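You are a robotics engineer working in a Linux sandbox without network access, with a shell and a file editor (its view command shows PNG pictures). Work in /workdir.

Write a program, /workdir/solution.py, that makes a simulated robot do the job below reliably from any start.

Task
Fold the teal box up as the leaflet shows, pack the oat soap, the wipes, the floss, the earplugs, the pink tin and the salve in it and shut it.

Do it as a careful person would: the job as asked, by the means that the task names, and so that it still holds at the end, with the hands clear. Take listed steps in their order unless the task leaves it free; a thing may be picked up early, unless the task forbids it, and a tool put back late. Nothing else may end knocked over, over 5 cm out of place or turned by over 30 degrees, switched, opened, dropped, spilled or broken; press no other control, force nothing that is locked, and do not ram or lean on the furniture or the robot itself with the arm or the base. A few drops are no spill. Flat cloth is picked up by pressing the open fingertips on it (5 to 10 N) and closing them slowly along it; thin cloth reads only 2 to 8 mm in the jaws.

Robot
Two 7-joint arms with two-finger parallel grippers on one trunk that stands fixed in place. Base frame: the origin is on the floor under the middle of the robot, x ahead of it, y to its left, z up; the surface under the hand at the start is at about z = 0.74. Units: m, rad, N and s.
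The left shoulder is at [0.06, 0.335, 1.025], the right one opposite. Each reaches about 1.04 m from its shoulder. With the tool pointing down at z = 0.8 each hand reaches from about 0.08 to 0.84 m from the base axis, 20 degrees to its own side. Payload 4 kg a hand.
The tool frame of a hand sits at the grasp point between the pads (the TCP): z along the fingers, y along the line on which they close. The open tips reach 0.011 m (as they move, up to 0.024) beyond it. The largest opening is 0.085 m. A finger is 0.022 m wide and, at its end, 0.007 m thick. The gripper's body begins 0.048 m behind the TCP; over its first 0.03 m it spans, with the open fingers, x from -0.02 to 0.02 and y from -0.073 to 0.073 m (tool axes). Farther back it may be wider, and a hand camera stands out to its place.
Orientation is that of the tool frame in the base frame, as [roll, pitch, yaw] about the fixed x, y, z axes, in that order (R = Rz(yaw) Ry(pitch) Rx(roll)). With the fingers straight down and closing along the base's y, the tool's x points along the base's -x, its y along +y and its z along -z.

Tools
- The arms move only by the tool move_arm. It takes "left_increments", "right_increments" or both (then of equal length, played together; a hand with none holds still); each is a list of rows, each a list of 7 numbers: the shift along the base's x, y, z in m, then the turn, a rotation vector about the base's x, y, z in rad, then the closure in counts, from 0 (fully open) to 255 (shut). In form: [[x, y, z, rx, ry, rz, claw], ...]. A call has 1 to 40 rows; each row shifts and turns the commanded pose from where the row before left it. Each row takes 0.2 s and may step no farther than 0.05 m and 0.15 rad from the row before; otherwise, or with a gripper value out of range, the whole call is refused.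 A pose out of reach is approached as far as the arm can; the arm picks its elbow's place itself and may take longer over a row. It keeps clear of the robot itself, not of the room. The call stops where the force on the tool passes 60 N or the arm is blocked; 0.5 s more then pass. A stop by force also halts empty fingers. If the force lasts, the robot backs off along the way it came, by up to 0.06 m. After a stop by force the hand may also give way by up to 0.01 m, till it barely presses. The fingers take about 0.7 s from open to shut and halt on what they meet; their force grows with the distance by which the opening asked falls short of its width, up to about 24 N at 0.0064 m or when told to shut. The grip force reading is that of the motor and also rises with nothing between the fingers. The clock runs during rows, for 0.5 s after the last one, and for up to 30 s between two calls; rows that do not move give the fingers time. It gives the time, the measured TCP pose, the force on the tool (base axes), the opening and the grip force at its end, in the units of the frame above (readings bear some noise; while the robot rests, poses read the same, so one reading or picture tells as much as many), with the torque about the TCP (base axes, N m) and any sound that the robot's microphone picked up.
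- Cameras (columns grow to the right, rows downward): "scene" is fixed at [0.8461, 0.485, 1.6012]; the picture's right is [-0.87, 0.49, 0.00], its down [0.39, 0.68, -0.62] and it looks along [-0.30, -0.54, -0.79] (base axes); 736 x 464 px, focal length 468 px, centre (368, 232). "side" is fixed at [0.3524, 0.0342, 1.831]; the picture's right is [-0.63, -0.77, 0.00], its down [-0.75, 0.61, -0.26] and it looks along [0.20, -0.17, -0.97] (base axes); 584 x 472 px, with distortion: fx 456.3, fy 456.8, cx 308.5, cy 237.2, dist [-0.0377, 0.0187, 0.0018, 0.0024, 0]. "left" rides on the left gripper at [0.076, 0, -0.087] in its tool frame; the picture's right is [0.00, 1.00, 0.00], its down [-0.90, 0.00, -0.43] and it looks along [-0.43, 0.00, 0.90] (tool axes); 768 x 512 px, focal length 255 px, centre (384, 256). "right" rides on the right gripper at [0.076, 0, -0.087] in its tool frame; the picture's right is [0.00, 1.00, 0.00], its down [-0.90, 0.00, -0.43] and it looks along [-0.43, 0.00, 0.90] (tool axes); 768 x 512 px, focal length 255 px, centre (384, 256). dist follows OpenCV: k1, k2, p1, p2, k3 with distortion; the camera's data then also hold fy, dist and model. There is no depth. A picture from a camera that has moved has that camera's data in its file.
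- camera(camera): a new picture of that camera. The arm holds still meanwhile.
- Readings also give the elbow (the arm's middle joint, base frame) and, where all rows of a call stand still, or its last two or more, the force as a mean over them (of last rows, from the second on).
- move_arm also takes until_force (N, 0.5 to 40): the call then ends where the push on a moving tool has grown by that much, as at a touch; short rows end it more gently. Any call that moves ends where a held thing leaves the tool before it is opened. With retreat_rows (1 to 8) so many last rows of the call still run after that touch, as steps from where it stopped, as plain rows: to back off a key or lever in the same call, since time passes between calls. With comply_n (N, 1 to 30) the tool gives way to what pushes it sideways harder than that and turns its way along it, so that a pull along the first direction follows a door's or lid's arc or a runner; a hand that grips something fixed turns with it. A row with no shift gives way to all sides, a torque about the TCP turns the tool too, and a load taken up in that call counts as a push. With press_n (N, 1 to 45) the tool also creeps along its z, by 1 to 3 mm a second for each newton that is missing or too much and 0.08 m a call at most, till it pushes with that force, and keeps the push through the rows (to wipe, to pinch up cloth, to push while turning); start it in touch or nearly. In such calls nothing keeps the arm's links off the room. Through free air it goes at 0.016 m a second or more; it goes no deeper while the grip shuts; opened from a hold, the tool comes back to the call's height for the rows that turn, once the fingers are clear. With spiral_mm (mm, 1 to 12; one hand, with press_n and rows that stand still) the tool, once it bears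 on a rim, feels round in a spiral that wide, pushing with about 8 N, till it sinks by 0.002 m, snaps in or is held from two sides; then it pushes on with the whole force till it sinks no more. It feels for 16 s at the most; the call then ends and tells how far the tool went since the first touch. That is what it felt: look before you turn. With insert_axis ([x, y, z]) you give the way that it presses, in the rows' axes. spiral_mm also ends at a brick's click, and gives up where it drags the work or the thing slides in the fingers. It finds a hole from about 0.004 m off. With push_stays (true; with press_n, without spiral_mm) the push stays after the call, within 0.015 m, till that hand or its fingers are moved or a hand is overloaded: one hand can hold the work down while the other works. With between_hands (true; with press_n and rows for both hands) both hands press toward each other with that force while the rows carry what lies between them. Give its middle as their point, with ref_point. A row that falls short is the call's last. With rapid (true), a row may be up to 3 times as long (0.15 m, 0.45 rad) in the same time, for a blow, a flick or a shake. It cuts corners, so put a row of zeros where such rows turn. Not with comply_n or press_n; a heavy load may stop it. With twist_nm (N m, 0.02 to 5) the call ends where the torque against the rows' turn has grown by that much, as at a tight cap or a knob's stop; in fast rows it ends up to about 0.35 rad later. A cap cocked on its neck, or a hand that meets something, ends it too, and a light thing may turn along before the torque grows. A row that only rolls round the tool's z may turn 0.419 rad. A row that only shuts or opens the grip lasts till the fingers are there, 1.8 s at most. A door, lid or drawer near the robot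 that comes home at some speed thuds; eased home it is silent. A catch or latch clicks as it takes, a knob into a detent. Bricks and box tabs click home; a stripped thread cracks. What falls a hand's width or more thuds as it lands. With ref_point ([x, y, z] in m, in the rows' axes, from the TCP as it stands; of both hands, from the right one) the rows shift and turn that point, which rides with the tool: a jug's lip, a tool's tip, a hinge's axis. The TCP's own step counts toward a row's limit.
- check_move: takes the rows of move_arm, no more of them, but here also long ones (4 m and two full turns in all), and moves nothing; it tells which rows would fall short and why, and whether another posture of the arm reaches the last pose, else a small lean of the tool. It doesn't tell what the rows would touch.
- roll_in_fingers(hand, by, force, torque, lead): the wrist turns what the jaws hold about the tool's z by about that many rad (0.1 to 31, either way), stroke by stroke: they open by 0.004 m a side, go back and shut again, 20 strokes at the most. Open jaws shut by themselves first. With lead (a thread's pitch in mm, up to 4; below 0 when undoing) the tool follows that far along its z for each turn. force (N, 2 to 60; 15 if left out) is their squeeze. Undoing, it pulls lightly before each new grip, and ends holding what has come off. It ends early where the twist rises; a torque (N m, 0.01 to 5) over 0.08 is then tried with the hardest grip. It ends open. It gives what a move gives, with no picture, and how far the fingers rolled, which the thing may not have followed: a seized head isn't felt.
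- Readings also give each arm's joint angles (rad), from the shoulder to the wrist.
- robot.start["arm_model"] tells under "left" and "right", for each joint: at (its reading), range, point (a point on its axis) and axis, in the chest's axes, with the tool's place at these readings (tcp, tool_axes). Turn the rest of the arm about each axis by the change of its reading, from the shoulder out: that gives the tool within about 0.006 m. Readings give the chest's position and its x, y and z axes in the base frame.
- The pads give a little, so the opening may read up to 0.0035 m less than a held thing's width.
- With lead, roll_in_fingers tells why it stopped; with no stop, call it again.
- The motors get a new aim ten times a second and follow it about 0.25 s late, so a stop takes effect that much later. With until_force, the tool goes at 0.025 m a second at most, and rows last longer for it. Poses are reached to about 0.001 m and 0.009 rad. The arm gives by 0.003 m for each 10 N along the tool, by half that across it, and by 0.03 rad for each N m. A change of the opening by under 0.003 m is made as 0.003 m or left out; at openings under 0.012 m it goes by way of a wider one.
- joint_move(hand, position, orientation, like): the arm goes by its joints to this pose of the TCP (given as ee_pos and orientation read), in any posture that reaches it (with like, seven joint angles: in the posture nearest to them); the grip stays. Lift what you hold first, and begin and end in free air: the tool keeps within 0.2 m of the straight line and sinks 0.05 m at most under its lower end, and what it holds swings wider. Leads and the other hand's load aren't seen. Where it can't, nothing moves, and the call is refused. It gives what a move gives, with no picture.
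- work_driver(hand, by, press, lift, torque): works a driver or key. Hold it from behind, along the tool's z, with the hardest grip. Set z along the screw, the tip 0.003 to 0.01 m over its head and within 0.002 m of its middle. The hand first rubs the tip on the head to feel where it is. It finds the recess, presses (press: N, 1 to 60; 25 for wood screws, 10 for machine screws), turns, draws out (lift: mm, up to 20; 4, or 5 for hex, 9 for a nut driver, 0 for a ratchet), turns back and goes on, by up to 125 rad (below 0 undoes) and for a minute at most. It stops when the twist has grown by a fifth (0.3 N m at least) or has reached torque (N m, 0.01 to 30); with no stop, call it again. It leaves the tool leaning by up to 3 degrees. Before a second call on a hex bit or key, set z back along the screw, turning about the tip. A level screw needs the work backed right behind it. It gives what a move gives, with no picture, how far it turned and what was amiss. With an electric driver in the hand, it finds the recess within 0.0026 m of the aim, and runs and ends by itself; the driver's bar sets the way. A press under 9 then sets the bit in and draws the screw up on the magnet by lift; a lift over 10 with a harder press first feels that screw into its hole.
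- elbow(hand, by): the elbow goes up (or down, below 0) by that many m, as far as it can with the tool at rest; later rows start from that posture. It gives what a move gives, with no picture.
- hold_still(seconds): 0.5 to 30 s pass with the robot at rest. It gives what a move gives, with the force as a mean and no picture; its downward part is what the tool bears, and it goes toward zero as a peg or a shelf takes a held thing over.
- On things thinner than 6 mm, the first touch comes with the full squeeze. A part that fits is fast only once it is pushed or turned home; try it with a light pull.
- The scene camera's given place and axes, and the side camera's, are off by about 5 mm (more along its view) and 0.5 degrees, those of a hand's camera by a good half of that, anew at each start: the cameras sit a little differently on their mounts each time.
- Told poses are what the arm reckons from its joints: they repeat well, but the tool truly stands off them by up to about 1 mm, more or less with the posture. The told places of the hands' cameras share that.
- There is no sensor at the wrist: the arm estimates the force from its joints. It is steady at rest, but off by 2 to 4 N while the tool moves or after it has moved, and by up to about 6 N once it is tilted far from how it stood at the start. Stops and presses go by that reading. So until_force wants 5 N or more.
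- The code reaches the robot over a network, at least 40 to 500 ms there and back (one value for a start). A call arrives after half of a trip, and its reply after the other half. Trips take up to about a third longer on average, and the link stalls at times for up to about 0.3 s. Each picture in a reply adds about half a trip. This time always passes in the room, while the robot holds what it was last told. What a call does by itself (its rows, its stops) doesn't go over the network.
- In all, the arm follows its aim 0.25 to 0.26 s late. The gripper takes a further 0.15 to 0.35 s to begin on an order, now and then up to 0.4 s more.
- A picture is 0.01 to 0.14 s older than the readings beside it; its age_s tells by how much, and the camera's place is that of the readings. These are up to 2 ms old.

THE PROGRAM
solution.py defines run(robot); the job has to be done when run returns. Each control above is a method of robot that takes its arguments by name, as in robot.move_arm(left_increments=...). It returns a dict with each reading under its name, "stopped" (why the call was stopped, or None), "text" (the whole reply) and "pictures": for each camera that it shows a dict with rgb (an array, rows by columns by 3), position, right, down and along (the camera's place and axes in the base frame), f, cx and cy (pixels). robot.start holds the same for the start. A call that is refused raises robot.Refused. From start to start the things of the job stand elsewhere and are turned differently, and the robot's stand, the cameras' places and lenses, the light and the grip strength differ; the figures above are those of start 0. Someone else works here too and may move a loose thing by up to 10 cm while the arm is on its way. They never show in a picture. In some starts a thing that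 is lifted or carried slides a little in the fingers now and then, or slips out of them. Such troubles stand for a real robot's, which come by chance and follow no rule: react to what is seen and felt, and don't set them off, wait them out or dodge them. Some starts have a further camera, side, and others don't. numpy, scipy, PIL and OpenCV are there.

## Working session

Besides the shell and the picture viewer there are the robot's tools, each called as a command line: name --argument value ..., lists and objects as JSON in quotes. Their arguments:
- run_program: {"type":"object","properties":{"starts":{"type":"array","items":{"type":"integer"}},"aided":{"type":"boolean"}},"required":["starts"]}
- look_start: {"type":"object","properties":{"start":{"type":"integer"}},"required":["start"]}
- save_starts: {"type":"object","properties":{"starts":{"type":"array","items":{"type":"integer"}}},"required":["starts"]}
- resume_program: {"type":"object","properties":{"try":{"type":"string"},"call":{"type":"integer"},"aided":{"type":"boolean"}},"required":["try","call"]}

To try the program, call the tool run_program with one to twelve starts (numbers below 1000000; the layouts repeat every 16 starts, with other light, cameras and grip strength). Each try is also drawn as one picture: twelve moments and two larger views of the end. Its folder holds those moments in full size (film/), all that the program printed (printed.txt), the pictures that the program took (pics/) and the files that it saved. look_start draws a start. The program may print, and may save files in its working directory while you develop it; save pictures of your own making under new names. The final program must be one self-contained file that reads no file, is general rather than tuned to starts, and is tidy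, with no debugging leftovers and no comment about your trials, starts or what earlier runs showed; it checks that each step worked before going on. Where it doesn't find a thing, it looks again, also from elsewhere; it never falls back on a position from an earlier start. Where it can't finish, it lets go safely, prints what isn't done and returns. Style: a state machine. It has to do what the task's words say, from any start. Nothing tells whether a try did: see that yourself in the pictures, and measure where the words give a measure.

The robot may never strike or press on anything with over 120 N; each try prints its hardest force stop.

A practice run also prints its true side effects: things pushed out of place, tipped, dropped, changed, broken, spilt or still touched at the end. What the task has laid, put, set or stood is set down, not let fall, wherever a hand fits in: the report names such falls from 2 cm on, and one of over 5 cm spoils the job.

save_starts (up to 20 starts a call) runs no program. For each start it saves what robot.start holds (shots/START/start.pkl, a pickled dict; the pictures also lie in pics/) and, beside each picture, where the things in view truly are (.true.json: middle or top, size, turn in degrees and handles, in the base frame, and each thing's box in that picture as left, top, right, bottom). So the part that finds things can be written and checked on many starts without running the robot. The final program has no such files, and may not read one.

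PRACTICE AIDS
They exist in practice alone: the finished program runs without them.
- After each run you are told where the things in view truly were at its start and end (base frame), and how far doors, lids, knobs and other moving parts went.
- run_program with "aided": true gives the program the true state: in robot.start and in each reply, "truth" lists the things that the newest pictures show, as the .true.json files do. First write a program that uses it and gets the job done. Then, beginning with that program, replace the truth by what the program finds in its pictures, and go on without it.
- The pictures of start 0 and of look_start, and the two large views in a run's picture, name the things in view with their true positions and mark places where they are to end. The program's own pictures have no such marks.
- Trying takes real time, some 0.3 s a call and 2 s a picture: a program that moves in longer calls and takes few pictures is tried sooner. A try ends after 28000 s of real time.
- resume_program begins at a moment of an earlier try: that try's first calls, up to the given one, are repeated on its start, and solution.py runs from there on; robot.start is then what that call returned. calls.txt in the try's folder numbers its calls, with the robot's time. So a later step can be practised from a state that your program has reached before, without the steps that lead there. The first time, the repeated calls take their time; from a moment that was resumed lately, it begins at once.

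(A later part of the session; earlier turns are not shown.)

View /workdir/runs/062_start203/film.png

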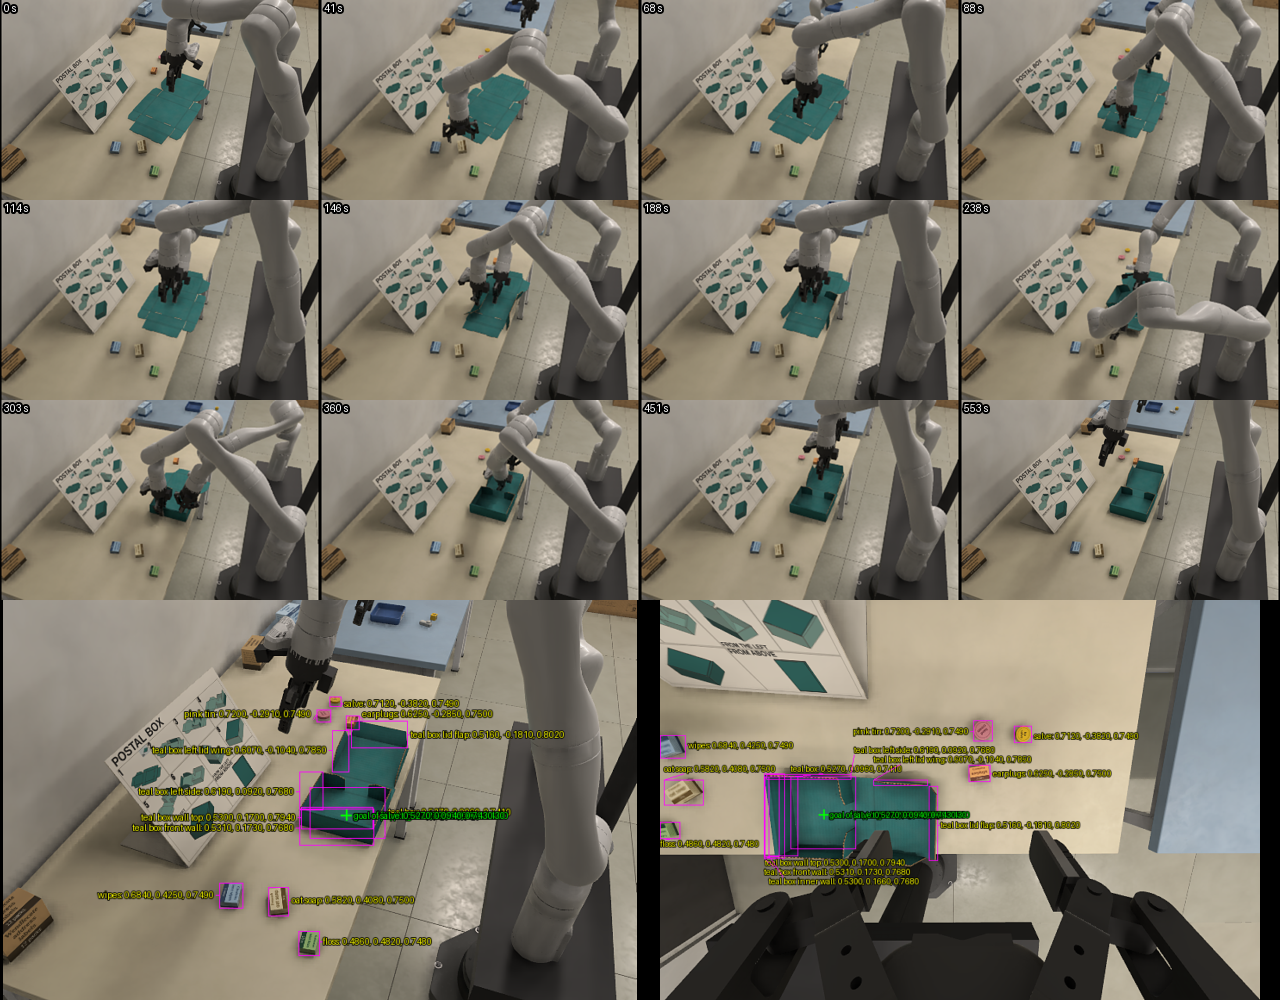

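```bash
cd /workdir; cat src/y_dev.py; cat mk.sh; cat src/b_motion.py
```

```text
import pickle,glob,os,sys,io,traceback,warnings
np.set_printoptions(precision=4,suppress=True,linewidth=200)
_log=open('log.txt','w')
def print(*a,**k): _log.write(' '.join(map(str,a))+'\n'); _log.flush()
DEV=dict(stop=None,scene=(),hook=None,cams=('scene',),retry=True)
class Spy:
    def __init__(s,robot):
        s.robot=robot; s.start=robot.start; s.Refused=robot.Refused; s.last=robot.start; s.n=0; s.T={}; s.now={}; s.note()
    def note(s,r=None):
        r=r or s.last
        if r.get('truth'):
            s.now={t['name'].replace('teal box ',''):t for t in r['truth']}
            for n in [t.name for t in THINGS]+['teal box']:
                if n in s.now and n in s.T:
                    a,b=np.array(s.T[n]['centre']),np.array(s.now[n]['centre']); d=[np.linalg.norm(b-s.last[h+'_ee_pos']) for h in HANDS]
                    if np.linalg.norm(a-b)>.012 and min(d)>.045 and not(n=='teal box' and s.last['left_finger_gap']+s.last['right_finger_gap']<.005): print('  >> JUMP',s.n,n,a,b,s.T[n]['yaw'],s.now[n]['yaw'],'tilt',s.now[n]['tilt'],'d',np.round(d,2))
            s.T.update(s.now)
    def __getattr__(s,k):
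        f=getattr(s.robot,k)
        def g(**kw):
            r=f(**kw); s.n+=1
            if 'clock' in r: s.last=r
            s.note(r)
            if k=='camera':
                p=r['pictures'][kw['camera']]; cv2.imwrite(f'c{s.n}.jpg',p['rgb'][...,::-1],[1,95]); pickle.dump({a:b for a,b in p.items() if a!='rgb'},open(f'c{s.n}.pkl','wb'))
            for l in r['text'].split('\n'):
                if l and not l.startswith(('left_','right_','chest','clock','left joints','right joints','taken','stops so far')): print('  >>',s.n,k,l[:160])
            return r
        return g
    def ang(s):
        b=s.now.get('teal box',{})
        return f"{b.get('centre','')} {b.get('yaw','')} t{b.get('tilt','')} "+' '.join(f"{''.join(w[0] for w in n.split())}={v['now']:.0f}" for n,v in sorted(s.now.items()) if 'now' in v and abs(v['now'])>1)
class Pk(pickle.Pickler):
    def persistent_id(s,o):
        if isinstance(o,Spy): return 'robot'
        if isinstance(o,type) and globals().get(o.__name__) is o and o.__module__==Job.__module__: return 'class:'+o.__name__
        if isinstance(o,Thing): return 'thing:'+o.name
def unpk(data,robot):
    class U(pickle.Unpickler):
        def persistent_load(s,p):
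            if p=='robot': return robot
            if p.startswith('class:'): return globals()[p[6:]]
            return next(t for t in THINGS if t.name==p[6:])
    return U(io.BytesIO(data)).load()
def key(r): return (r['clock'],*r['left_ee_pos'],*r['right_ee_pos'])
_st=open('states.pkl','wb')
class Stop(BaseException): pass
import functools
def wrap(f):
    @functools.wraps(f)
    def g(self):
        R=self.arms.robot; print('==',f.__name__,'call',R.n,'t',round(R.last['clock']),R.ang())
        if f.__name__==DEV['stop']: raise Stop
        b=io.BytesIO(); keep=self.arms.reading; self.arms.reading={k:v for k,v in keep.items() if k!='pictures'}; Pk(b).dump(self); self.arms.reading=keep
        pickle.dump((key(R.last),R.n,f.__name__,b.getvalue()),_st); _st.flush()
        try: return f(self)
        except Trouble as t:
            if DEV['retry']: raise
            print('TROUBLE',t); raise Stop
        except Exception:
            print(traceback.format_exc()); raise Stop
    return g
for _n in 'get_ready survey look_round make_room place_blank calibrate sides ears front_wall lid_flaps back_wall pack draw_box_aside fetch push_box_back find_box shut'.split(): setattr(Job,_n,wrap(getattr(Job,_n)))
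_go=Arms.go
def go(self,frame,paths,**o):
    f=sys._getframe(1)
    while f.f_code.co_name in('go','move'): f=f.f_back
    try: _go(self,frame,paths,**o)
    finally:
        nm=f.f_code.co_name
        if nm in DEV['scene']:
            for c in DEV['cams']: self.robot.camera(camera=c)
        if nm not in('step_aside','stand_by','look_from_two_sides','overview','calibrate','travel'):
            print(' ',self.robot.n,f'{nm}:{f.f_lineno-f.f_code.co_firstlineno}',*[f"{h[0]} e{(self.lag(h)@frame.axes*1000).round().astype(int)} F{(self.force(h)@frame.axes).round().astype(int)} g{self.opening(h)*1000:.0f}" for h in paths],self.robot.ang())
Arms.go=go
_fit=Edges.fit
def fit(self,views,pose,mounts=()):
    p,q=_fit(self,views,pose,mounts); b=SPY.now.get('teal box'); e=''
    if b: e=f"err {(turned(p[:2]-b['centre'][:2],-p[2])*1000).round(1)} {(p[2]-b['yaw']+180)%360-180:.1f}"
    print('  # fit',len(views),'z' if self.height>.76 else '',p,round(q,2),e,*[(m*1000).round(1) for m in mounts]); return p,q
Edges.fit=fit
_cov=Box.covered
def cov(self,view,x,y,half=.004):
    p=self.frame.to_base(grid((x,y),half,.002,CARD)); t=view.sample(view.teal,p)
    print('  # covered',x,y,round(float(np.nansum(t)/t.size),2),'nan' if np.isnan(t).any() else ''); return _cov(self,view,x,y,half)
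Box.covered=cov
_view=Arms.view
def view(self,hand):
    v=_view(self,hand); v.n=self.robot.n; return v
Arms.view=view
_sight=sight_thing
def sight_thing(view,thing,near,span,*a,**k):
    r=_sight(view,thing,near,span,*a,**k); t=SPY.T.get(thing.name)
    if np.max(span)<.33: print('  # see',thing.name,r and f'{r.place} {r.yaw} {r.size[2]} f{r.foot:.3f} sc {r.score:.2f}',t and r and f"err {((r.place-t['centre'])*1000).round()} tilt {t['tilt']}")
    return r
def run(robot):
    global SPY
    SPY=R=Spy(robot); job=None
    if R.start['clock']>0:
        best=9e9
        for f in sorted(glob.glob('/workdir/runs/*/states.pkl'),key=os.path.getmtime)[-60:]:
            with open(f,'rb') as h:
                try:
                    while True:
                        rec=pickle.load(h)
                        if len(rec)!=4: break
                        d=np.abs(np.subtract(rec[0],key(R.start)))@[.01,1,1,1,1,1,1]
                        if d<=best+1e-6: best=d; got=rec; src=f
                except (EOFError,pickle.UnpicklingError): pass
        job=unpk(got[3],R); R.n=got[1]; job.arms.reading=R.start; job.packer and (job.packer.__dict__.setdefault('regrips_left',dict.fromkeys(THINGS,2)),job.packer.__dict__.setdefault('dropped',set()),job.packer.__dict__.setdefault('sought_under_lid',set()),job.packer.__dict__.setdefault('covered',set()),job.__dict__.setdefault('home',job.box.pose)); print('resumed',src,got[1],got[2],best)
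    job=job or Job(R)
    try:
        if DEV['hook']: DEV['hook'](job)
        job.run()
    except Stop: pass
    except Exception: print(traceback.format_exc())
    R.camera(camera='scene'); print('END',R.n,round(R.last['clock']),R.ang())
    b=R.now.get('teal box')
    if b:
        out=[]
        for t in THINGS:
            if t.name in R.T: out.append(f"{t.name[:5]} {(turned(np.subtract(R.T[t.name]['centre'],b['centre']),-b['yaw'])*1000).round().astype(int)} {R.T[t.name]['centre'][2]*1000-740:.0f}"+(f" TILT{R.T[t.name]['tilt']}" if R.T[t.name]['tilt'] else ''))
        print('END',*out)

DEV['drop']={}; DEV['recover']=True
_carry=Packer.carry
def carry(self,thing,grasp,path):
    off=DEV['drop'].get(thing.name)
    if off is not None and abs(path[-1].x-thing.slot[0])+abs(path[-1].y-thing.slot[1])<.001:
        del DEV['drop'][thing.name]
        A=np.array([astuple(g) for g in path]); t=np.linspace(0,len(A)-1,400); F=np.array([np.interp(t,range(len(A)),c) for c in A.T]).T
        sd=np.maximum(np.abs(F[:,0])-SIDE_X,np.abs(F[:,1])-.075); k=int(np.argmax(sd<=off)) if (sd<=off).any() else 399
        cut=path[:int(t[k])+1]+[Grip(*F[k])]
        _carry(self,thing,grasp,cut); self.box.go(grasp.hand,*[cut[-1].but(gap=grasp.width+.008)]*3); self.held=None; self.dropped.add(thing)
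        self.arms.robot.camera(camera='scene'); tr=SPY.T[thing.name]
        print('The DROP',thing.name,'at',F[k,:3].round(3),'->',self.local(tr['centre']).round(3),'yaw',tr['yaw'],'tilt',tr['tilt'])
        if not DEV['recover']:
            self.box.go(grasp.hand,cut[-1].but(gap=.05,z=.22)); self.look_from_two_sides(thing,grasp.hand,.13,.11); self.packed.add(thing)
        raise Trouble('injected slip')
    return _carry(self,thing,grasp,path)
Packer.carry=carry
_plan=Packer.plan_grasp
def plan(self,thing,hand):
    import time; t=time.time(); g=_plan(self,thing,hand)
    print('  # plan',thing.name,hand,np.round(astuple(g.grip)[:7],3),'w',g.width,'fit',g.fit_to_pack,'clash',np.sum(self.depths(self.hull(hand,g.grip),thing)>0),f'{time.time()-t:.1f}s'); return g
Packer.plan_grasp=plan
_way=Packer.way_to
def way(self,thing,grasp,goal):
    import time; t=time.time(); p=_way(self,thing,grasp,goal)
    print('  # way',f'{time.time()-t:.1f}s',' '.join(f'{g.x*100:.0f},{g.y*100:.0f},{g.z*100:.0f}' for g in p[:-2:2])); return p
Packer.way_to=way
#!/bin/bash
# dev build: ./mk.sh ["python line", ...]   final build: ./mk.sh final
cd /workdir
if [ "$1" == final ]; then cat src/[a-x]_*.py > solution.py; else cat src/[a-y]_*.py > solution.py; for l in "$@"; do echo "$l" >> solution.py; done; fi
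python3 -c "import ast;ast.parse(open('solution.py').read())"; python3 -m pyflakes solution.py 2>/dev/null | head

# ---------------------------------------------------------------- motion

MAX_ROWS, MAX_GAP = 40, 0.085
FINGER_HALF_WIDTH, FINGER_THICKNESS = 0.011, 0.004
SHOULDERS = {"left": (0.06, 0.335, 1.025), "right": (0.06, -0.335, 1.025)}
WRIST_OFFSET, WRIST_REACH = 0.3095, 0.725
ELBOW_UP = {"left": [-0.05, 0.4, -0.3, 1.4, 0.1, 1.3, -0.3], "right": [0.05, 0.4, 0.3, 1.4, -0.1, 1.3, 0.3]}


@dataclass(frozen=True)
class Frame:
    """A frame on the table top. Its y lies to the left of its x (mirror 1) or to the right (mirror -1)."""
    origin: np.ndarray
    yaw: float
    mirror: int

    @property
    def axes(self):
        c, s = cos(self.yaw), sin(self.yaw)
        return np.array([[c, -s * self.mirror, 0], [s, c * self.mirror, 0], [0, 0, 1]])

    def to_base(self, points):
        return self.origin + np.asarray(points, float) @ self.axes.T

    def from_base(self, points):
        return (np.asarray(points, float) - self.origin) @ self.axes


@dataclass(frozen=True)
class Grip:
    """A hand's pose in a Frame whose x points to the robot.

    x, y: the middle between the fingertips; z: the height of their lowest corner.
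    spin: the hand's turn in degrees; its camera is on the robot's side at 0 and on the other hand's at 90.
    lean_x, lean_y: how far the top of the hand leans toward x and y, in degrees.
    push_x, push_y, push_z: the force that the fingers are to exert there.
    """
    x: float
    y: float
    z: float
    spin: float = 180.0
    lean_x: float = 0.0
    lean_y: float = 0.0
    gap: float = 0.0
    push_x: float = 0.0
    push_y: float = 0.0
    push_z: float = 0.0

    @property
    def push(self):
        return np.array([self.push_x, self.push_y, self.push_z])

    def pushing(self, x=0.0, y=0.0, z=0.0):
        return replace(self, push_x=x, push_y=y, push_z=z)

    def but(self, **changes):
        return replace(self, **changes)

    def moved(self, x=0.0, y=0.0, z=0.0):
        return replace(self, x=self.x + x, y=self.y + y, z=self.z + z)


def tip_reach(gap):
    """How far the fingertips reach beyond the tool's centre at this opening."""
    link = 0.0571
    return 0.011 + link * (np.sqrt(1 - (gap / 2 / link - 0.103) ** 2) - 0.7673)


def tool_pose(hand, frame, grip):
    """The tool's place and rotation matrix for a Grip."""
    turn = grip.spin if hand == "left" else -grip.spin
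    flat = Rotation.from_euler("z", frame.yaw + turn, degrees=True) * Rotation.from_euler("x", np.pi)
    lean = frame.axes @ np.radians([grip.lean_x, grip.lean_y, 0])
    axes = (Rotation.from_rotvec(np.cross(UP, lean)) * flat).as_matrix()
    corner = abs(axes[2, 0]) * FINGER_HALF_WIDTH + abs(axes[2, 1]) * (grip.gap / 2 + FINGER_THICKNESS)
    tips = frame.to_base([grip.x, grip.y, grip.z + corner])
    return tips - axes[:, 2] * tip_reach(grip.gap), axes


def within_reach(hand, frame, grip):
    place, axes = tool_pose(hand, frame, grip)
    return np.linalg.norm(place - WRIST_OFFSET * axes[:, 2] - SHOULDERS[hand]) < WRIST_REACH


@dataclass(frozen=True)
class Aim:
    """What a hand is told: a pose, an opening, a push, and how far past the pose it has to aim for that push."""
    place: np.ndarray
    axes: np.ndarray
    gap: float
    push: np.ndarray
    sag: np.ndarray


class Arms:
    """Keeps the commanded pose of both hands and turns paths of Grips into rows."""

    def __init__(self, robot):
        self.robot = robot
        self.reading = robot.start
        self.aim = {hand: self.at_rest(hand, min(self.opening(hand), MAX_GAP)) for hand in HANDS}
        self.model = robot.start["arm_model"]
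        self.mounts = {hand: np.zeros(6) for hand in HANDS}
        self.clicks = 0

    def pose(self, hand):
        turn = Rotation.from_euler("xyz", self.reading[hand + "_orientation"])
        return np.array(self.reading[hand + "_ee_pos"]), turn.as_matrix()

    def opening(self, hand):
        return self.reading[hand + "_finger_gap"]

    def force(self, hand):
        return np.array(self.reading[hand + "_wrist_force"])

    def lag(self, hand):
        """How far the tool stands off the place where it is meant to be."""
        return self.pose(hand)[0] - self.aim[hand].place

    def at_rest(self, hand, gap):
        """The aim that keeps a hand where it stands."""
        return Aim(*self.pose(hand), gap, np.zeros(3), np.zeros(3))

    def compliance(self, hand):
        """The matrix by which the tool gives way to a force, in the arm's present posture."""
        model = self.model[hand]
        turn, shift, joints = np.eye(3), np.zeros(3), []
        for axis, point, angle in zip(model["axis"], model["point"],
                                      np.subtract(self.reading[hand + "_joint angles"], model["at"])):
            axis, point = turn @ unit(axis), turn @ point + shift
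            joints.append((axis, point))
            step = Rotation.from_rotvec(axis * angle).as_matrix()
            turn, shift = step @ turn, step @ (shift - point) + point
        levers = np.array([np.cross(axis, turn @ model["tcp"] + shift - point) for axis, point in joints])
        along = self.pose(hand)[1][:, 2]
        return 1e-3 * levers.T @ levers + 2e-4 * np.eye(3) + 0.8e-4 * np.outer(along, along)

    def grip(self, hand, frame):
        """The commanded pose as a Grip in this frame."""
        aim = self.aim[hand]
        tilt = np.cross(UP, -aim.axes[:, 2])
        tilt *= np.arccos(np.clip(-aim.axes[2, 2], -1, 1)) / max(np.linalg.norm(tilt), 1e-9)
        camera = Rotation.from_rotvec(-tilt).apply(aim.axes[:, 0])
        turn = np.degrees(np.arctan2(camera[1], camera[0])) - frame.yaw
        spin = ((turn if hand == "left" else -turn) + 30) % 360 - 30
        lean = np.degrees(np.cross(tilt, UP) @ frame.axes)
        grip = Grip(0, 0, 0, spin, lean[0], lean[1], aim.gap, *aim.push @ frame.axes)
        return grip.moved(*(aim.place - tool_pose(hand, frame, grip)[0]) @ frame.axes)

    def rows_along(self, frame, paths, step):
        """The hands' aims along paths ({hand: [Grip, ...]}) that they follow together, at most step metres apart."""
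        here = {hand: self.grip(hand, frame) for hand in paths}
        give = {hand: self.compliance(hand) for hand in paths}
        rows = []
        for index in range(max(map(len, paths.values()))):
            there = {hand: path[min(index, len(path) - 1)] for hand, path in paths.items()}
            ends = {hand: np.array([astuple(here[hand]), astuple(there[hand])]) for hand in paths}
            count = 1
            for first, last in ends.values():
                change = np.abs(last - first)
                angle = change[3] + np.hypot(change[4], change[5])
                count = max(count, np.linalg.norm(change[:3]) / step + np.linalg.norm(change[7:]) / 15, angle / 7.5)
            for share in np.linspace(0, 1, int(np.ceil(count)) + 1)[1:]:
                rows.append({})
                for hand, (first, last) in ends.items():
                    grip = Grip(*(first + share * (last - first)))
                    push = frame.axes @ grip.push
                    rows[-1][hand] = Aim(*tool_pose(hand, frame, grip), grip.gap, push, give[hand] @ push)
            here = there
        return rows

    def send(self, rows, options):
        """One call of move_arm. True if it ran through and the hands reached every row."""
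        increments = {hand + "_increments": [] for hand in rows[0]}
        for row in rows:
            for hand, aim in row.items():
                last, self.aim[hand] = self.aim[hand], aim
                shift = aim.place + aim.sag - last.place - last.sag
                turn = Rotation.from_matrix(aim.axes @ last.axes.T).as_rotvec()
                closure = np.clip(255 * (1 - aim.gap / MAX_GAP), 0, 255)
                increments[hand + "_increments"].append([float(value) for value in (*shift, *turn, closure)])
        self.reading = self.robot.move_arm(**increments, **options)
        self.clicks += self.reading["text"].count("click")
        fell_short = bool(self.reading["stopped"]) or "out of reach" in self.reading["text"]
        if fell_short:
            for hand in HANDS if self.reading["stopped"] else rows[0]:
                self.aim[hand] = self.at_rest(hand, self.aim[hand].gap)
        return not fell_short

    def move(self, frame, paths, step=0.04, carrying=False, **options):
        """Plays paths. True if the hands arrived.

        Jaws that come off the card count as having lost a held thing: unless they carry one, they go on.
        """
        rows, before = self.rows_along(frame, paths, step), dict(self.aim)
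        arrived, goes_on = True, 0 if carrying else 2
        while rows:
            arrived, stopped = self.send(rows[:MAX_ROWS], options), self.reading["stopped"]
            emptied = re.search(r"row (\d+).*held thing left", stopped or "")
            if emptied and goes_on:
                rows, goes_on = [before | row for row in rows[max(int(emptied[1]) - 2, 0):]], goes_on - 1
            else:
                rows = [] if stopped else rows[MAX_ROWS:]
        return arrived

    def go(self, frame, paths, **options):
        """Like move, but the hands have to arrive. On the way they may fall short at the edge of their reach."""
        if self.move(frame, paths, **options):
            return
        ends = {hand: path[-1:] for hand, path in paths.items()}
        if self.reading["stopped"] or not self.move(frame, ends, **options):
            raise Trouble("a hand did not get where it was sent: " + (self.reading["stopped"] or "out of reach"))

    def unwind(self, hand, frame, grip):
        """Goes to a grip by the joints, into a posture in which the wrist can turn far both ways."""
        place, axes = tool_pose(hand, frame, grip)
        self.reading = self.robot.joint_move(hand=hand, position=place.tolist(), like=ELBOW_UP[hand],
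                                             orientation=Rotation.from_matrix(axes).as_euler("xyz").tolist())
        self.aim[hand] = self.at_rest(hand, self.aim[hand].gap)

    def view(self, hand):
        """A picture from a hand. It rests in free air then, so most of its lag is an error of the aim."""
        self.aim[hand] = replace(self.aim[hand], place=self.aim[hand].place + 0.6 * self.lag(hand))
        return View(self.robot.camera(camera=hand)["pictures"][hand], self.mounts[hand])
```

```bash
cd /workdir; cat src/e_world.py; cat src/h_job.py
```

```text
# ---------------------------------------------------------------- what is known of the table and the box

ROOM = Frame(np.array([0.0, 0.0, TABLE_Z]), 180.0, 1)
TABLE_MIDDLE = (0.58, 0.0)
LOOKING_HEIGHT = 0.22
# Places from which the hands look over the table: x, y to the hand's own side, height, and lean toward the robot.
SURVEY = ((0.42, 0.24, 0.36, 0), (0.6, 0.24, 0.36, 15))
SECOND_LOOKS = (((0.5, 0.38, 0.3, 8),), ((0.48, 0.16, 0.3, 8), (0.62, 0.36, 0.26, 20)))


def side_of_robot(hand):
    return 1 if hand == "left" else -1


def frame_of(pose):
    """The Frame of a box at this pose (x, y, yaw): x toward the robot, y toward the lid."""
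    mirror = 1 if cos(pose[2]) < 0 else -1
    return Frame(np.array([pose[0], pose[1], TABLE_Z]), pose[2] + (0 if mirror > 0 else 180), mirror)


def overview(arms, stations):
    """Views of the table from both hands at each of these stations."""
    views = []
    for x, y, height, lean in stations:
        arms.go(ROOM, {hand: [Grip(-x, -y * side_of_robot(hand), height, lean_x=lean, gap=MAX_GAP)] for hand in HANDS})
        views += [arms.view(hand) for hand in HANDS]
    return views


def find_things(arms, views, things, allowed):
    """Sightings of things anywhere on the table: in the given views, or else in new ones from elsewhere."""
    found = {}
    for stations in ((), *SECOND_LOOKS):
        views = overview(arms, stations) or views
        for thing in things:
            if thing not in found:
                seen = [sight_thing([view], thing, TABLE_MIDDLE, (0.37, 0.7), allowed) for view in views]
                if any(seen):
                    found[thing] = max(filter(None, seen), key=lambda sighting: sighting.score)
        if len(found) == len(things):
            break
    return found


class Table:
    """The table's bare part, its near edge, and how far back it is free of tall things like the leaflet."""
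    STEP = 0.005

    def __init__(self, views, pose):
        self.points = grid((0.6, 0.0), (0.45, 0.75), self.STEP, TABLE_Z)
        self.x, self.y = self.points[:, 0, 0], self.points[0, :, 1]
        outline = flat_edges(OUTLINE)
        seeds = pose[:2] + turned(outline.points + 0.025 * outline.normals, pose[2])
        seeds = np.column_stack([seeds, np.full(len(seeds), TABLE_Z)])[seeds[:, 0] > pose[0] - 0.03]
        self.bare = np.any([view.sample(view.bare_table(seeds), self.points) > 0.5 for view in views], axis=0)
        self.near = np.percentile(self.x[self.bare.argmax(axis=0)][self.bare.any(axis=0)], 30)
        x, y = frame_of(pose).from_base(self.points).transpose(2, 0, 1)[:2]
        self.bare |= (np.abs(x) < 0.16) & (y > -0.205) & (y < 0.33) & (self.points[..., 0] > self.near)
        self.far = self.far_edge(self.bare, 15)

    def far_edge(self, bare, speck):
        """For each y, the x at which the things behind the bare part begin, but for those under speck cells wide."""
        blocked = ~bare & (self.points[..., 0] > self.near + 0.15)
        blocked = cv2.morphologyEx(blocked.astype(np.uint8), cv2.MORPH_OPEN, np.ones((speck, speck)))
        areas = cv2.connectedComponents(blocked)[1]
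        behind = np.isin(areas, areas[-1][areas[-1] > 0])
        return minimum_filter1d(np.where(behind.any(axis=0), self.x[behind.argmax(axis=0)], self.x[-1]), 7)

    def take_off(self, sightings):
        """Counts the table under the things as bare."""
        for sighting in sightings:
            self.bare |= ((np.linalg.norm(self.points - sighting.place, axis=2) < 0.055)
                          & (self.points[..., 0] > self.near))
        self.far = self.far_edge(self.bare, 4)

    def depth_at(self, y):
        return np.interp(y, self.y, self.far)

    def holds(self, points, speck=17):
        """Whether these points lie over the bare table or over things on it that are under speck cells wide."""
        top = cv2.morphologyEx(self.bare.astype(np.uint8), cv2.MORPH_CLOSE, np.ones((speck, speck)))
        cells = np.round((points[..., :2] - self.points[0, 0, :2]) / self.STEP).astype(int)
        return top[np.clip(cells[..., 0], 0, len(self.x) - 1), np.clip(cells[..., 1], 0, len(self.y) - 1)]

    def roomy_places(self):
        """Places with bare table all round."""
        closed = cv2.morphologyEx(self.bare.astype(np.uint8), cv2.MORPH_CLOSE, np.ones((3, 3)))
        return self.points[cv2.distanceTransform(closed, cv2.DIST_L2, 5) * self.STEP > 0.07]


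class Box:
    """Keeps track of the box. One hand works on the side of its front wall, the other on the side of its lid."""

    def __init__(self, arms, pose):
        self.arms, self.pose = arms, pose
        self.front, self.back = HANDS[::self.frame.mirror]
        self.begun = False

    @property
    def frame(self):
        return frame_of(self.pose)

    def side_of(self, hand):
        return -1 if hand == self.front else 1

    def other(self, hand):
        return self.back if hand == self.front else self.front

    def grip(self, hand):
        return self.arms.grip(hand, self.frame)

    def force(self, hand):
        return self.arms.force(hand) @ self.frame.axes

    def move(self, paths, **options):
        self.arms.go(self.frame, paths, **options)

    def go(self, hand, *path, **options):
        self.move({hand: list(path)}, **options)

    def over(self, hand, grip, height=0.10):
        """The path that rises from where the hand is and ends above a grip."""
        here = self.grip(hand).pushing()
        return [here, here.but(z=max(here.z, height)), grip.pushing().but(z=max(grip.z, height))]

    def lookout(self, hand):
        """A hand's place at its own end of the box, from which it sees the blank's whole width."""
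        return Grip(0.035, 0.02 + self.side_of(hand) * 0.2, LOOKING_HEIGHT + 0.02, gap=MAX_GAP)

    def stand_by(self, *hands):
        self.move({hand: self.over(hand, self.lookout(hand), LOOKING_HEIGHT) for hand in hands})

    def step_aside(self, hand):
        """Takes a hand well over to its own side, so that the other one has the middle of the table."""
        x, y, _ = self.frame.from_base([0.48, 0.36 * side_of_robot(hand), 0])
        self.go(hand, *self.over(hand, self.lookout(hand).but(x=x, y=y), LOOKING_HEIGHT))

    def track(self, edges, views, least):
        """Updates the pose from views of some edges. True if the box lay about where it was thought to."""
        pose, share = edges.fit(views, self.pose)
        if share < least:
            rough = edges.search(views, self.pose, 0.13, self.pose[2] + np.arange(-45, 46, 3))
            pose, share = edges.fit(views, rough)
        if share < least / 2:
            raise Lost("cannot see the box")
        shift, self.pose = np.linalg.norm((pose - self.pose) * (1, 1, 0.003)), pose
        return shift < 0.02 and share >= least

    def locate(self, parts):
        """Finds the box by the outline of parts that lie flat, with both hands at their lookouts."""
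        for _ in range(3):
            self.stand_by(*HANDS)
            views = {hand: self.arms.view(hand) for hand in HANDS}
            if self.track(flat_edges(parts), list(views.values()), 0.6):
                return views
        raise Lost("the box does not show clearly")

    def locate_walls(self, hand):
        """Finds the box by the tops of its walls, with one hand above it. Gives that hand's view."""
        above = Grip(0.046, 0, LOOKING_HEIGHT, gap=MAX_GAP)
        for _ in range(3):
            self.go(hand, *self.over(hand, above, LOOKING_HEIGHT))
            view = self.arms.view(hand)
            if self.track(Edges(WALL_TOPS, RIM_Z - 0.001), [view], 0.6):
                return view
        raise Lost("the box's walls do not show clearly")

    def heights(self, points):
        """How high the box with its open lid stands under these points, once its folding has begun."""
        x, y, _ = self.frame.from_base(points).T
        x = np.abs(x)
        rims = np.interp(y, (0.075, 0.2), (RIM_Z, 0.155)) * (x < 0.096) * (y > -0.082) * (y < 0.275)
        hollow = (x < 0.087) & (y > -0.067) & (y < 0.069) | (y > 0) & (y < 0.22) & (x < np.where(y < 0.08, 0.03, 0.078))
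        return np.where(hollow, open_box_floor(y), rims) * self.begun

    def covered(self, view, x, y, half=0.004):
        """Whether teal card hides a good part of the table round this point of the flat blank."""
        points = self.frame.to_base(grid((x, y), half, 0.002, CARD))
        return np.nansum(view.sample(view.teal, points)) > 0.22 * points[..., 0].size

# ---------------------------------------------------------------- the job


class Job:
    """The state machine. Each state does one step, checks it, and gives the state that comes next.

    A state that fails is tried again after a fresh look, as something may have moved.
    """
    TRIES, VISITS = 4, 30

    def __init__(self, robot):
        self.arms = Arms(robot)
        self.box = self.table = self.packer = self.home = None
        self.folding = (self.place_blank, self.calibrate, self.sides, self.ears, self.front_wall, self.lid_flaps,
                        self.back_wall)
        self.state, self.next_fold = self.get_ready, self.place_blank

    def get_ready(self):
        """turn the hands into their working posture"""
        for hand in HANDS:
            self.arms.unwind(hand, ROOM, Grip(-0.42, -0.24 * side_of_robot(hand), 0.36))
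        return self.survey

    def survey(self):
        """find the blank, the table's edges and the things"""
        outline = flat_edges(OUTLINE)
        for stations in (SURVEY, *SECOND_LOOKS):
            views = overview(self.arms, stations)
            pose, share = outline.fit(views, outline.search(views, TABLE_MIDDLE, (0.25, 0.4), range(0, 360, 3)))
            if share > 0.4:
                break
        else:
            raise Lost("cannot see the blank")
        if stations is not SURVEY:
            views += overview(self.arms, SURVEY)
        pose, _ = outline.fit(views, pose, list(self.arms.mounts.values()))
        self.box, self.table = Folder(self.arms, pose), Table(views, pose)
        sightings = find_things(self.arms, views, THINGS, self.table.holds)
        for thing in THINGS:
            if thing not in sightings:
                raise Missing(f"cannot see the {thing.name}")
        self.table.take_off(sightings.values())
        self.packer = Packer(self.box, self.table, sightings)
        return self.make_room

    def look_round(self):
        """find the things anew"""
        self.packer.sightings.update(find_things(self.arms, overview(self.arms, SURVEY), THINGS, self.table.holds))
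        return self.make_room

    def working_pose(self):
        """Where the blank is best folded: across the table, between its near edge and the leaflet.

        A finger would catch on the table's edge if a flap ended there, so the flaps lie well inside it or stand out
        over it.
        """
        if self.box.begun:
            return self.box.pose
        mirror, near = self.box.frame.mirror, self.table.near
        y = 0.08 * mirror
        farthest = min(self.table.depth_at(y - mirror * np.linspace(-0.16, 0.32, 25)).min() - 0.21, 0.565)
        x = np.clip(0.52, near + 0.16, farthest) if near + 0.16 <= farthest else near + 0.10
        return np.array([x, y, 180 * np.round(self.box.pose[2] / 180)])

    def clear_of_work(self, places, margin):
        """Whether things at these places are clear of the blank on its way to be folded, and of the hands there."""
        goal, outline = self.working_pose(), flat_edges(OUTLINE).points[::3]
        swept = np.vstack([pose[:2] + turned(outline, pose[2]) for pose in np.linspace(self.box.pose, goal, 12)])
        x, y, _ = frame_of(goal).from_base(places).T
        apart = np.minimum(np.maximum.reduce([np.abs(x) - 0.18, -0.135 - y, y - 0.26]),
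                           np.maximum.reduce([np.abs(x) - 0.03, -0.265 - y, y - 0.385]))
        return np.minimum(cKDTree(swept).query(places[:, :2])[0], apart) > margin

    def in_the_way(self, margin=0.045):
        sightings = self.packer.sightings
        return [thing for thing in THINGS if not self.clear_of_work(sightings[thing].place[None], margin)]

    def make_room(self):
        """move the things that are in the way"""
        if not self.in_the_way():
            return self.next_fold
        thing = self.in_the_way()[0]
        hand = self.packer.look_for(thing)
        if thing in self.in_the_way():
            self.packer.park(thing, self.packer.pick(thing, hand), lambda places: self.clear_of_work(places, 0.06))
        return self.make_room

    def place_blank(self):
        """slide the blank to where it is folded"""
        box = self.box
        views = box.locate(OUTLINE)
        goal = self.working_pose()
        if self.in_the_way(0.035):
            return self.make_room
        if (np.abs(goal - box.pose) < (0.008, 0.02, 3)).all():
            return self.calibrate
        box.slide(goal, self.table.near, views[box.back])
        return self.place_blank

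    def calibrate(self):
        """work out from several views of the blank how the hands' cameras sit"""
        box, views = self.box, []
        for x, y, height, spin, lean in ((0.12, 0.2, 0.3, 180, 0), (-0.06, 0.2, 0.3, 180, 12),
                                         (0, 0.2, 0.24, 90, 0), (0, 0.13, 0.22, 270, 0)):
            box.move({hand: [Grip(x, 0.06 + box.side_of(hand) * y, height, spin, lean, gap=MAX_GAP)] for hand in HANDS})
            views += [self.arms.view(hand) for hand in HANDS]
        box.pose, share = flat_edges(OUTLINE).fit(views, box.pose, list(self.arms.mounts.values()))
        if share < 0.8:
            raise Trouble("the views of the blank do not agree")
        return self.sides

    def sides(self):
        """fold the sides up"""
        self.box.fold_sides()
        return self.ears

    def ears(self):
        """turn the four ears in"""
        self.box.fold_ears()
        return self.front_wall

    def front_wall(self):
        """raise the front wall, roll it over the ears and lock its tabs"""
        self.box.fold_front_wall()
        return self.lid_flaps

    def lid_flaps(self):
        """fold the lid's wings and flap up"""
        self.box.fold_lid_flaps()
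        return self.back_wall

    def back_wall(self):
        """raise the back wall"""
        self.box.raise_back_wall()
        self.next_fold, self.home = None, self.box.pose
        return self.pack

    def unpacked(self):
        return [thing for thing in THINGS if not self.packer or thing not in self.packer.packed]

    def pack(self):
        """pack the things"""
        at_hand = [thing for thing in self.unpacked() if thing not in self.packer.covered]
        if not at_hand:
            return self.draw_box_aside if self.packer.covered else self.shut
        self.packer.pack(at_hand[0])
        return self.pack

    def draw_box_aside(self):
        """draw the box off the place under its lid"""
        self.box.draw(self.home - (*LID_SHIFT * frame_of(self.home).axes[:2, 1], 0))
        return self.fetch

    def fetch(self):
        """fetch the thing that lay under the lid"""
        self.packer.fetch(self.unpacked()[0], frame_of(self.home))
        return self.push_box_back

    def push_box_back(self):
        """push the box back to its place"""
        self.box.draw(self.home)
        return self.pack

    def find_box(self):
        """find the box anew"""
        self.box.step_aside(self.box.back)
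        self.packer.find_box(self.box.front)
        return self.pack

    def shut(self):
        """shut the lid"""
        self.box.shut()
        return None

    def after_failure(self):
        """The state that follows when the present one has failed."""
        if self.state == self.pack:
            return self.find_box
        if self.state in self.folding:
            self.next_fold = self.state if self.box.begun else self.place_blank
        return self.look_round if self.state in (self.make_room, *self.folding) else self.state

    def let_go(self):
        """Sets down what is held, then opens one hand after the other and lifts it clear."""
        if self.packer:
            with suppress(Trouble):
                self.packer.put_back()
        frame, hands = (self.box.frame, (self.box.front, self.box.back)) if self.box else (ROOM, HANDS)
        for hand in hands:
            loose = self.arms.grip(hand, frame).pushing().but(gap=min(self.arms.opening(hand) + 0.015, MAX_GAP))
            self.arms.move(frame, {hand: [loose]})
            self.arms.move(frame, {hand: [loose.but(z=max(loose.z, LOOKING_HEIGHT))]})

    def not_done(self):
        folds = self.folding[self.folding.index(self.next_fold):] if self.next_fold else ()
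        return [*(fold.__doc__ for fold in folds), *(f"pack the {thing.name}" for thing in self.unpacked()),
                self.shut.__doc__]

    def run(self):
        failures, visits = Counter(), Counter()
        while self.state:
            state = self.state
            if failures[state] >= self.TRIES or visits[state] >= self.VISITS:
                print(f"Gave up trying to {state.__doc__}. Not done: {'; '.join(self.not_done())}.")
                return
            visits[state] += 1
            try:
                self.state, failures[state] = state(), 0
            except Exception as trouble:  # whatever went wrong, the hands have to let go safely
                print(f"Failed to {state.__doc__}: {trouble}")
                self.let_go()
                self.state = self.after_failure()
                failures[state] += 1
        print("The box is folded, packed and shut.")


def run(robot):
    Job(robot).run()
```

```bash
cd /workdir; ./mk.sh "DEV['scene']=('raise_back_wall','fold_lid_flaps','hold')" "DEV['stop']='pack'" "DEV['retry']=False"; ls runs/062_start203/pics | head -80 | grep png | tr '\n' ' '; cat pm.py
```

```text
000_left.png 000_right.png 000_scene.png 000_side.png 006_left.png 007_right.png 009_left.png 010_right.png 014_left.png 016_left.png 019_left.png 031_right.png 033_right.png 036_right.png 047_left.png 048_right.png 050_right.png 061_left.png 062_right.png 065_left.png 066_right.png 068_left.png 069_right.png 072_left.png 073_right.png 076_left.png 077_right.png 079_left.png 080_right.png 084_left.png 104_left.png 107_left.png 108_right.png 111_right.png 121_right.png 123_left.png 124_right.png 128_left.png 138_left.png 140_left.png import sys,glob,cv2,numpy as np,os
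d=glob.glob(f'runs/{sys.argv[1]}*')[0]; a,b=map(int,sys.argv[2].split(':')); nc=int(sys.argv[3]) if len(sys.argv)>3 else 4
p=[f for f in sorted(glob.glob(d+'/pics/*.png'),key=lambda f:int(os.path.basename(f).split('_')[0])) if a<=int(os.path.basename(f).split('_')[0])<=b]
ims=[]
for f in p:
    im=cv2.resize(cv2.imread(f)[:320,104:664],(336,192),interpolation=cv2.INTER_AREA); cv2.putText(im,os.path.basename(f)[:-4],(3,14),0,.5,(0,0,255),2); ims.append(im)
while len(ims)%nc: ims.append(ims[0]*0)
cv2.imwrite('v/a.png',np.vstack([np.hstack(ims[i:i+nc]) for i in range(0,len(ims),nc)]))
```

run_program --starts '[203]' --aided true

```text
start 203: the program ran to its end; ended at 389 s after 210 calls; force stops 0; side effects: none; picture: runs/063_start203/film.png
truly, at the start (base frame, m): teal box middle [0.553, 0.138, 0.741], turned 169.0 degrees; oat soap middle [0.578, 0.385, 0.75], turned -61.0 degrees; teal box inside top [0.553, 0.137, 0.743], turned 169.0 degrees; wipes middle [0.684, 0.425, 0.749], turned 105.0 degrees; floss middle [0.486, 0.482, 0.748], turned 98.0 degrees; earplugs middle [0.718, -0.149, 0.75], turned -82.0 degrees; pink tin middle [0.72, -0.291, 0.749], turned 131.0 degrees; salve middle [0.712, -0.382, 0.749], turned -178.0 degrees; teal box lid middle [0.514, -0.059, 0.741], turned to 0.0 degrees (shut 90.0, open 0.0); teal box lid flap middle [0.496, -0.151, 0.741], turned to 0.0 degrees (shut 90.0, open 0.0); teal box left lid wing middle [0.619, -0.083, 0.741], turned to 0.0 degrees (shut 90.0, open 0.0); teal box right lid wing middle [0.409, -0.041, 0.741], turned to 0.0 degrees (shut 90.0, open 0.0); teal box back wall middle [0.533, 0.037, 0.741], turned to -0.0 degrees (shut 90.0, open 0.0); teal box left back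 ear middle [0.649, 0.015, 0.741], turned to 0.0 degrees (shut 90.0, open 0.0); teal box right front ear middle [0.457, 0.262, 0.741], turned to -0.0 degrees (shut 90.0, open 0.0); teal box front wall middle [0.573, 0.24, 0.741], turned to -0.0 degrees (shut 90.0, open 0.0)
truly, at the end (base frame, m): teal box middle [0.529, 0.093, 0.741], turned 178.0 degrees; oat soap middle [0.581, 0.409, 0.75], turned -60.0 degrees; teal box inside top [0.529, 0.091, 0.743], turned 178.0 degrees; wipes middle [0.684, 0.425, 0.749], turned 105.0 degrees; floss middle [0.486, 0.482, 0.748], turned 98.0 degrees; earplugs middle [0.625, -0.285, 0.75], turned -81.0 degrees; pink tin middle [0.72, -0.291, 0.749], turned 131.0 degrees; salve middle [0.712, -0.382, 0.749], turned -178.0 degrees; teal box lid flap middle [0.52, -0.153, 0.868], turned to 50.5 degrees (shut 90.0, open 0.0); teal box right lid wing middle [0.435, -0.078, 0.827], turned to 88.4 degrees (shut 90.0, open 0.0); teal box lid middle [0.522, -0.089, 0.808], turned to 0.1 degrees (shut 90.0, open 0.0); teal box wall top middle [0.531, 0.166, 0.794], turned to 91.5 degrees (shut 90.0, open 0.0); teal box left lid wing middle [0.61, -0.084, 0.827], turned to 88.6 degrees (shut 90.0, open 0.0); teal box right side middle [0.437, 0.096, 0.768], turned to 89.7 degrees (shut 90.0, open 0.0); teal box right front ear middle [0.469, 0.168, 0.768], turned to 89.6 degrees (shut 90.0, open 0.0); teal box right back ear middle [0.464, 0.021, 0.768], turned to 89.2 degrees (shut 90.0, open 0.0)
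truly, parts that move: teal box lid turns from 90 (shut) to 0 (open) degrees: 0 at the start, -0.1 to 0.1 on the way, 0.1 at the end; teal box lid flap turns from 90 (shut) to 0 (open) degrees: 0 at the start, -0.1 to 101.9 on the way, 50.5 at the end; teal box left lid wing turns from 90 (shut) to 0 (open) degrees: 0 at the start, 0 to 172 on the way, 88.6 at the end; teal box right lid wing turns from 90 (shut) to 0 (open) degrees: 0 at the start, 0 to 172 on the way, 88.4 at the end; teal box back wall turns from 90 (shut) to 0 (open) degrees: -0 at the start, -0.1 to 88.5 on the way, 88.5 at the end; teal box left back ear turns from 90 (shut) to 0 (open) degrees: 0 at the start, -27.1 to 172 on the way, 89.5 at the end; teal box right front ear turns from 90 (shut) to 0 (open) degrees: -0 at the start, -33.6 to 168.9 on the way, 89.6 at the end; teal box front wall turns from 90 (shut) to 0 (open) degrees: -0 at the start, -0.1 to 90.7 on the way, 89.5 at the end
```

```bash
cd /workdir; sed -n '/== lid_flaps/,$p' runs/063_start203/log.txt | cut -c1-260
```

```text
== lid_flaps call 165 t 300 [0.528, 0.092, 0.742] 178.0 t0 fw=90 iw=88 lfe=90 rfe=90 wt=92
  # fit 2  [  0.5283   0.0929 178.4113] 1.0 err [-0.3 -0.9] 0.4
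  170 hold:3 l e[0 0 1] F[ 3  0 -4] g0 [0.528, 0.092, 0.742] 178.0 t0 lbe=86 ls=90 rbe=85
  172 hold:4 l e[ 0 -1 -2] F[ 2  0 31] g0 [0.528, 0.092, 0.742] 178.0 t0 lbe=86 ls=90 rbe=85
  # covered 0.124 0.215 1.0 
  # covered -0.124 0.215 1.0 
  174 raise_flap:9 r e[ 1  0 -2] F[ 0 -1  1] g0 [0.528, 0.092, 0.742] 178.0 t0 lbe=86 ls=90 rbe=85
  175 raise_flap:13 r e[ 1  0 -1] F[14 -2  7] g0 l e[ 0 -1 -2] F[-5  0 31] g0 [0.528, 0.092, 0.742] 178.0 t0 lbe=86 ls=90 rbe=85 rlw=38
  176 raise_flap:16 r e[0 0 0] F[ 9  0 10] g0 [0.528, 0.092, 0.742] 179.0 t0 lbe=86 ls=90 rbe=85 rlw=66
  177 raise_flap:18 r e[ 0 -1  1] F[-1  0  0] g0 l e[ 0 -1 -2] F[ 3 -1 32] g0 [0.528, 0.092, 0.742] 179.0 t0 lbe=86 ls=90 rbe=85 rlw=30
  178 fold_over:6 r e[ 0 -1  1] F[1 0 2] g0 [0.528, 0.092, 0.742] 179.0 t0 lbe=86 ls=90 rbe=85 rlw=128
  179 fold_over:7 r e[ 1 -1  1] F[3 0 8] g0 [0.528, 0.092, 0.742] 179.0 t0 lbe=86 ls=90 rbe=85 rlw=172
  180 fold_over:9 r e[0 0 0] F[0 0 0] g0 [0.528, 0.092, 0.742] 179.0 t0 lbe=86 ls=90 rbe=85 rlw=88
  181 raise_flap:9 r e[1 0 0] F[0 0 3] g0 [0.528, 0.092, 0.742] 179.0 t0 lbe=86 ls=90 rbe=85 rlw=88
  182 raise_flap:13 r e[-1  1 -2] F[-16   0   5] g0 l e[ 1 -1 -2] F[ 9 -1 32] g0 [0.529, 0.092, 0.742] 178.0 t0 lbe=86 llw=36 ls=90 rbe=85 rlw=88
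  183 raise_flap:16 r e[-1  1 -1] F[-10   2   8] g0 [0.529, 0.092, 0.742] 178.0 t0 lbe=86 llw=63 ls=90 rbe=85 rlw=88
  184 raise_flap:18 r e[0 1 1] F[ 1  0 -1] g0 l e[ 1 -1 -2] F[ 3 -1 33] g0 [0.529, 0.092, 0.742] 178.0 t0 lbe=86 llw=30 ls=90 rbe=85 rlw=88
  185 fold_over:6 r e[0 0 0] F[-5 -2  2] g0 [0.529, 0.092, 0.742] 178.0 t0 lbe=86 llw=128 ls=90 rbe=85 rlw=88
  186 fold_over:7 r e[-2  0  2] F[-4 -1  8] g0 [0.529, 0.092, 0.742] 178.0 t0 lbe=86 llw=172 ls=90 rbe=85 rlw=88
  187 fold_over:9 r e[0 0 0] F[ 1 -1  0] g0 [0.529, 0.092, 0.742] 178.0 t0 lbe=86 llw=89 ls=90 rbe=85 rlw=88
  # covered 0.124 0.215 0.0 
  # covered -0.124 0.215 0.0 
  190 raise_flap:9 r e[-1  1  0] F[ 1 -1  4] g0 [0.529, 0.092, 0.742] 178.0 t0 lbe=86 llw=89 ls=90 rbe=85 rlw=88
  191 raise_flap:13 r e[ 0  2 -1] F[ 0 13  6] g0 l e[ 1 -1 -2] F[ 2 -9 32] g0 [0.529, 0.092, 0.742] 178.0 t0 lbe=86 llw=89 ls=90 lf=37 rbe=85 rlw=88
  192 raise_flap:16 r e[ 2  2 -7] F[0 3 0] g0 [0.529, 0.092, 0.742] 178.0 t0 lbe=86 llw=89 ls=90 lf=102 rbe=85 rlw=88
  193 raise_flap:18 r e[-1  1  0] F[-1  0 -1] g0 l e[ 1 -1 -2] F[ 1 -1 32] g0 [0.529, 0.092, 0.742] 178.0 t0 lbe=86 llw=89 ls=90 lf=50 rbe=85 rlw=88
== back_wall call 193 t 354 [0.529, 0.092, 0.742] 178.0 t0 lbe=86 llw=89 ls=90 lf=50 rbe=85 rlw=88
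  195 locate_walls:4 l e[0 0 1] F[ 0 -2 -3] g85 [0.529, 0.092, 0.742] 178.0 t0 fw=90 iw=88 lfe=90 rbe=85 rfe=90 rlw=88 rs=90 wt=92
  # fit 1 z [  0.5293   0.0921 178.0989] 1.0 err [-0.3 -0.1] 0.1
  198 hold:3 l e[0 0 0] F[ 2 -1  0] g0 [0.529, 0.092, 0.742] 178.0 t0 fw=90 iw=88 lbe=86 lfe=90 ls=90 rbe=85 rs=90 wt=92
  200 hold:4 l e[1 0 0] F[ 2  0 34] g0 [0.529, 0.092, 0.741] 178.0 t0 fw=90 iw=88 lbe=86 ls=90 rbe=85 rfe=90 rs=90 wt=92
  202 raise_back_wall:9 r e[0 0 0] F[ 0 -1 -1] g0 [0.529, 0.092, 0.741] 178.0 t0 fw=90 iw=88 lbe=86 ls=90 lf=50 rbe=85 rs=90 wt=92
  204 raise_back_wall:10 r e[-1  0  1] F[-1  1  3] g0 [0.529, 0.093, 0.741] 178.0 t0 bw=88 fw=90 iw=88 ls=90 lf=64 rbe=90 rs=90 wt=92
  206 raise_back_wall:11 r e[0 0 0] F[ 0  0 -1] g0 [0.529, 0.093, 0.741] 178.0 t0 fw=90 iw=88 lbe=90 ls=90 lf=50 rbe=89 rs=90 wt=92
  208 locate_walls:4 l e[ 0 -1  1] F[ 2 -2 -4] g85 [0.529, 0.093, 0.741] 178.0 t0 llw=89 lf=50 rbe=89 rfe=90 rlw=88 rs=90 wt=92
  # fit 1 z [  0.5296   0.092  178.1028] 1.0 err [-0.7  1. ] 0.1
  # covered 0 0.385 1.0 
== pack call 209 t 389 [0.529, 0.093, 0.741] 178.0 t0 llw=89 lf=50 rbe=89 rfe=90 rlw=88 rs=90 wt=92
END 210 389 [0.529, 0.093, 0.741] 178.0 t0 llw=89 lf=50 rbe=89 rfe=90 rlw=88 rs=90 wt=92
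END oat s [ -41 -318] 10 wipes [-143 -337] 9 floss [  57 -387] 8 earpl [-109  374] 10 pink  [-204  377] 9 salve [-199  468] 9
```

```bash
cd /workdir; ls runs/062_start203/pics | grep png | tr '\n' ' '; python3 pm.py 062_start203 180:275 4
```

```text
000_left.png 000_right.png 000_scene.png 000_side.png 006_left.png 007_right.png 009_left.png 010_right.png 014_left.png 016_left.png 019_left.png 031_right.png 033_right.png 036_right.png 047_left.png 048_right.png 050_right.png 061_left.png 062_right.png 065_left.png 066_right.png 068_left.png 069_right.png 072_left.png 073_right.png 076_left.png 077_right.png 079_left.png 080_right.png 084_left.png 104_left.png 107_left.png 108_right.png 111_right.png 121_right.png 123_left.png 124_right.png 128_left.png 138_left.png 140_left.png 141_right.png 144_left.png 193_left.png 194_right.png 196_left.png 197_right.png 201_right.png 218_right.png 226_left.png 236_left.png 242_left.png 243_right.png 245_left.png 246_right.png 249_left.png 258_left.png 265_left.png 266_right.png 268_left.png 269_right.png 272_left.png 281_left.png 288_left.png 289_right.png 291_left.png 292_right.png 295_left.png 304_left.png 310_left.png 311_right.png 313_left.png 314_right.png 
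```

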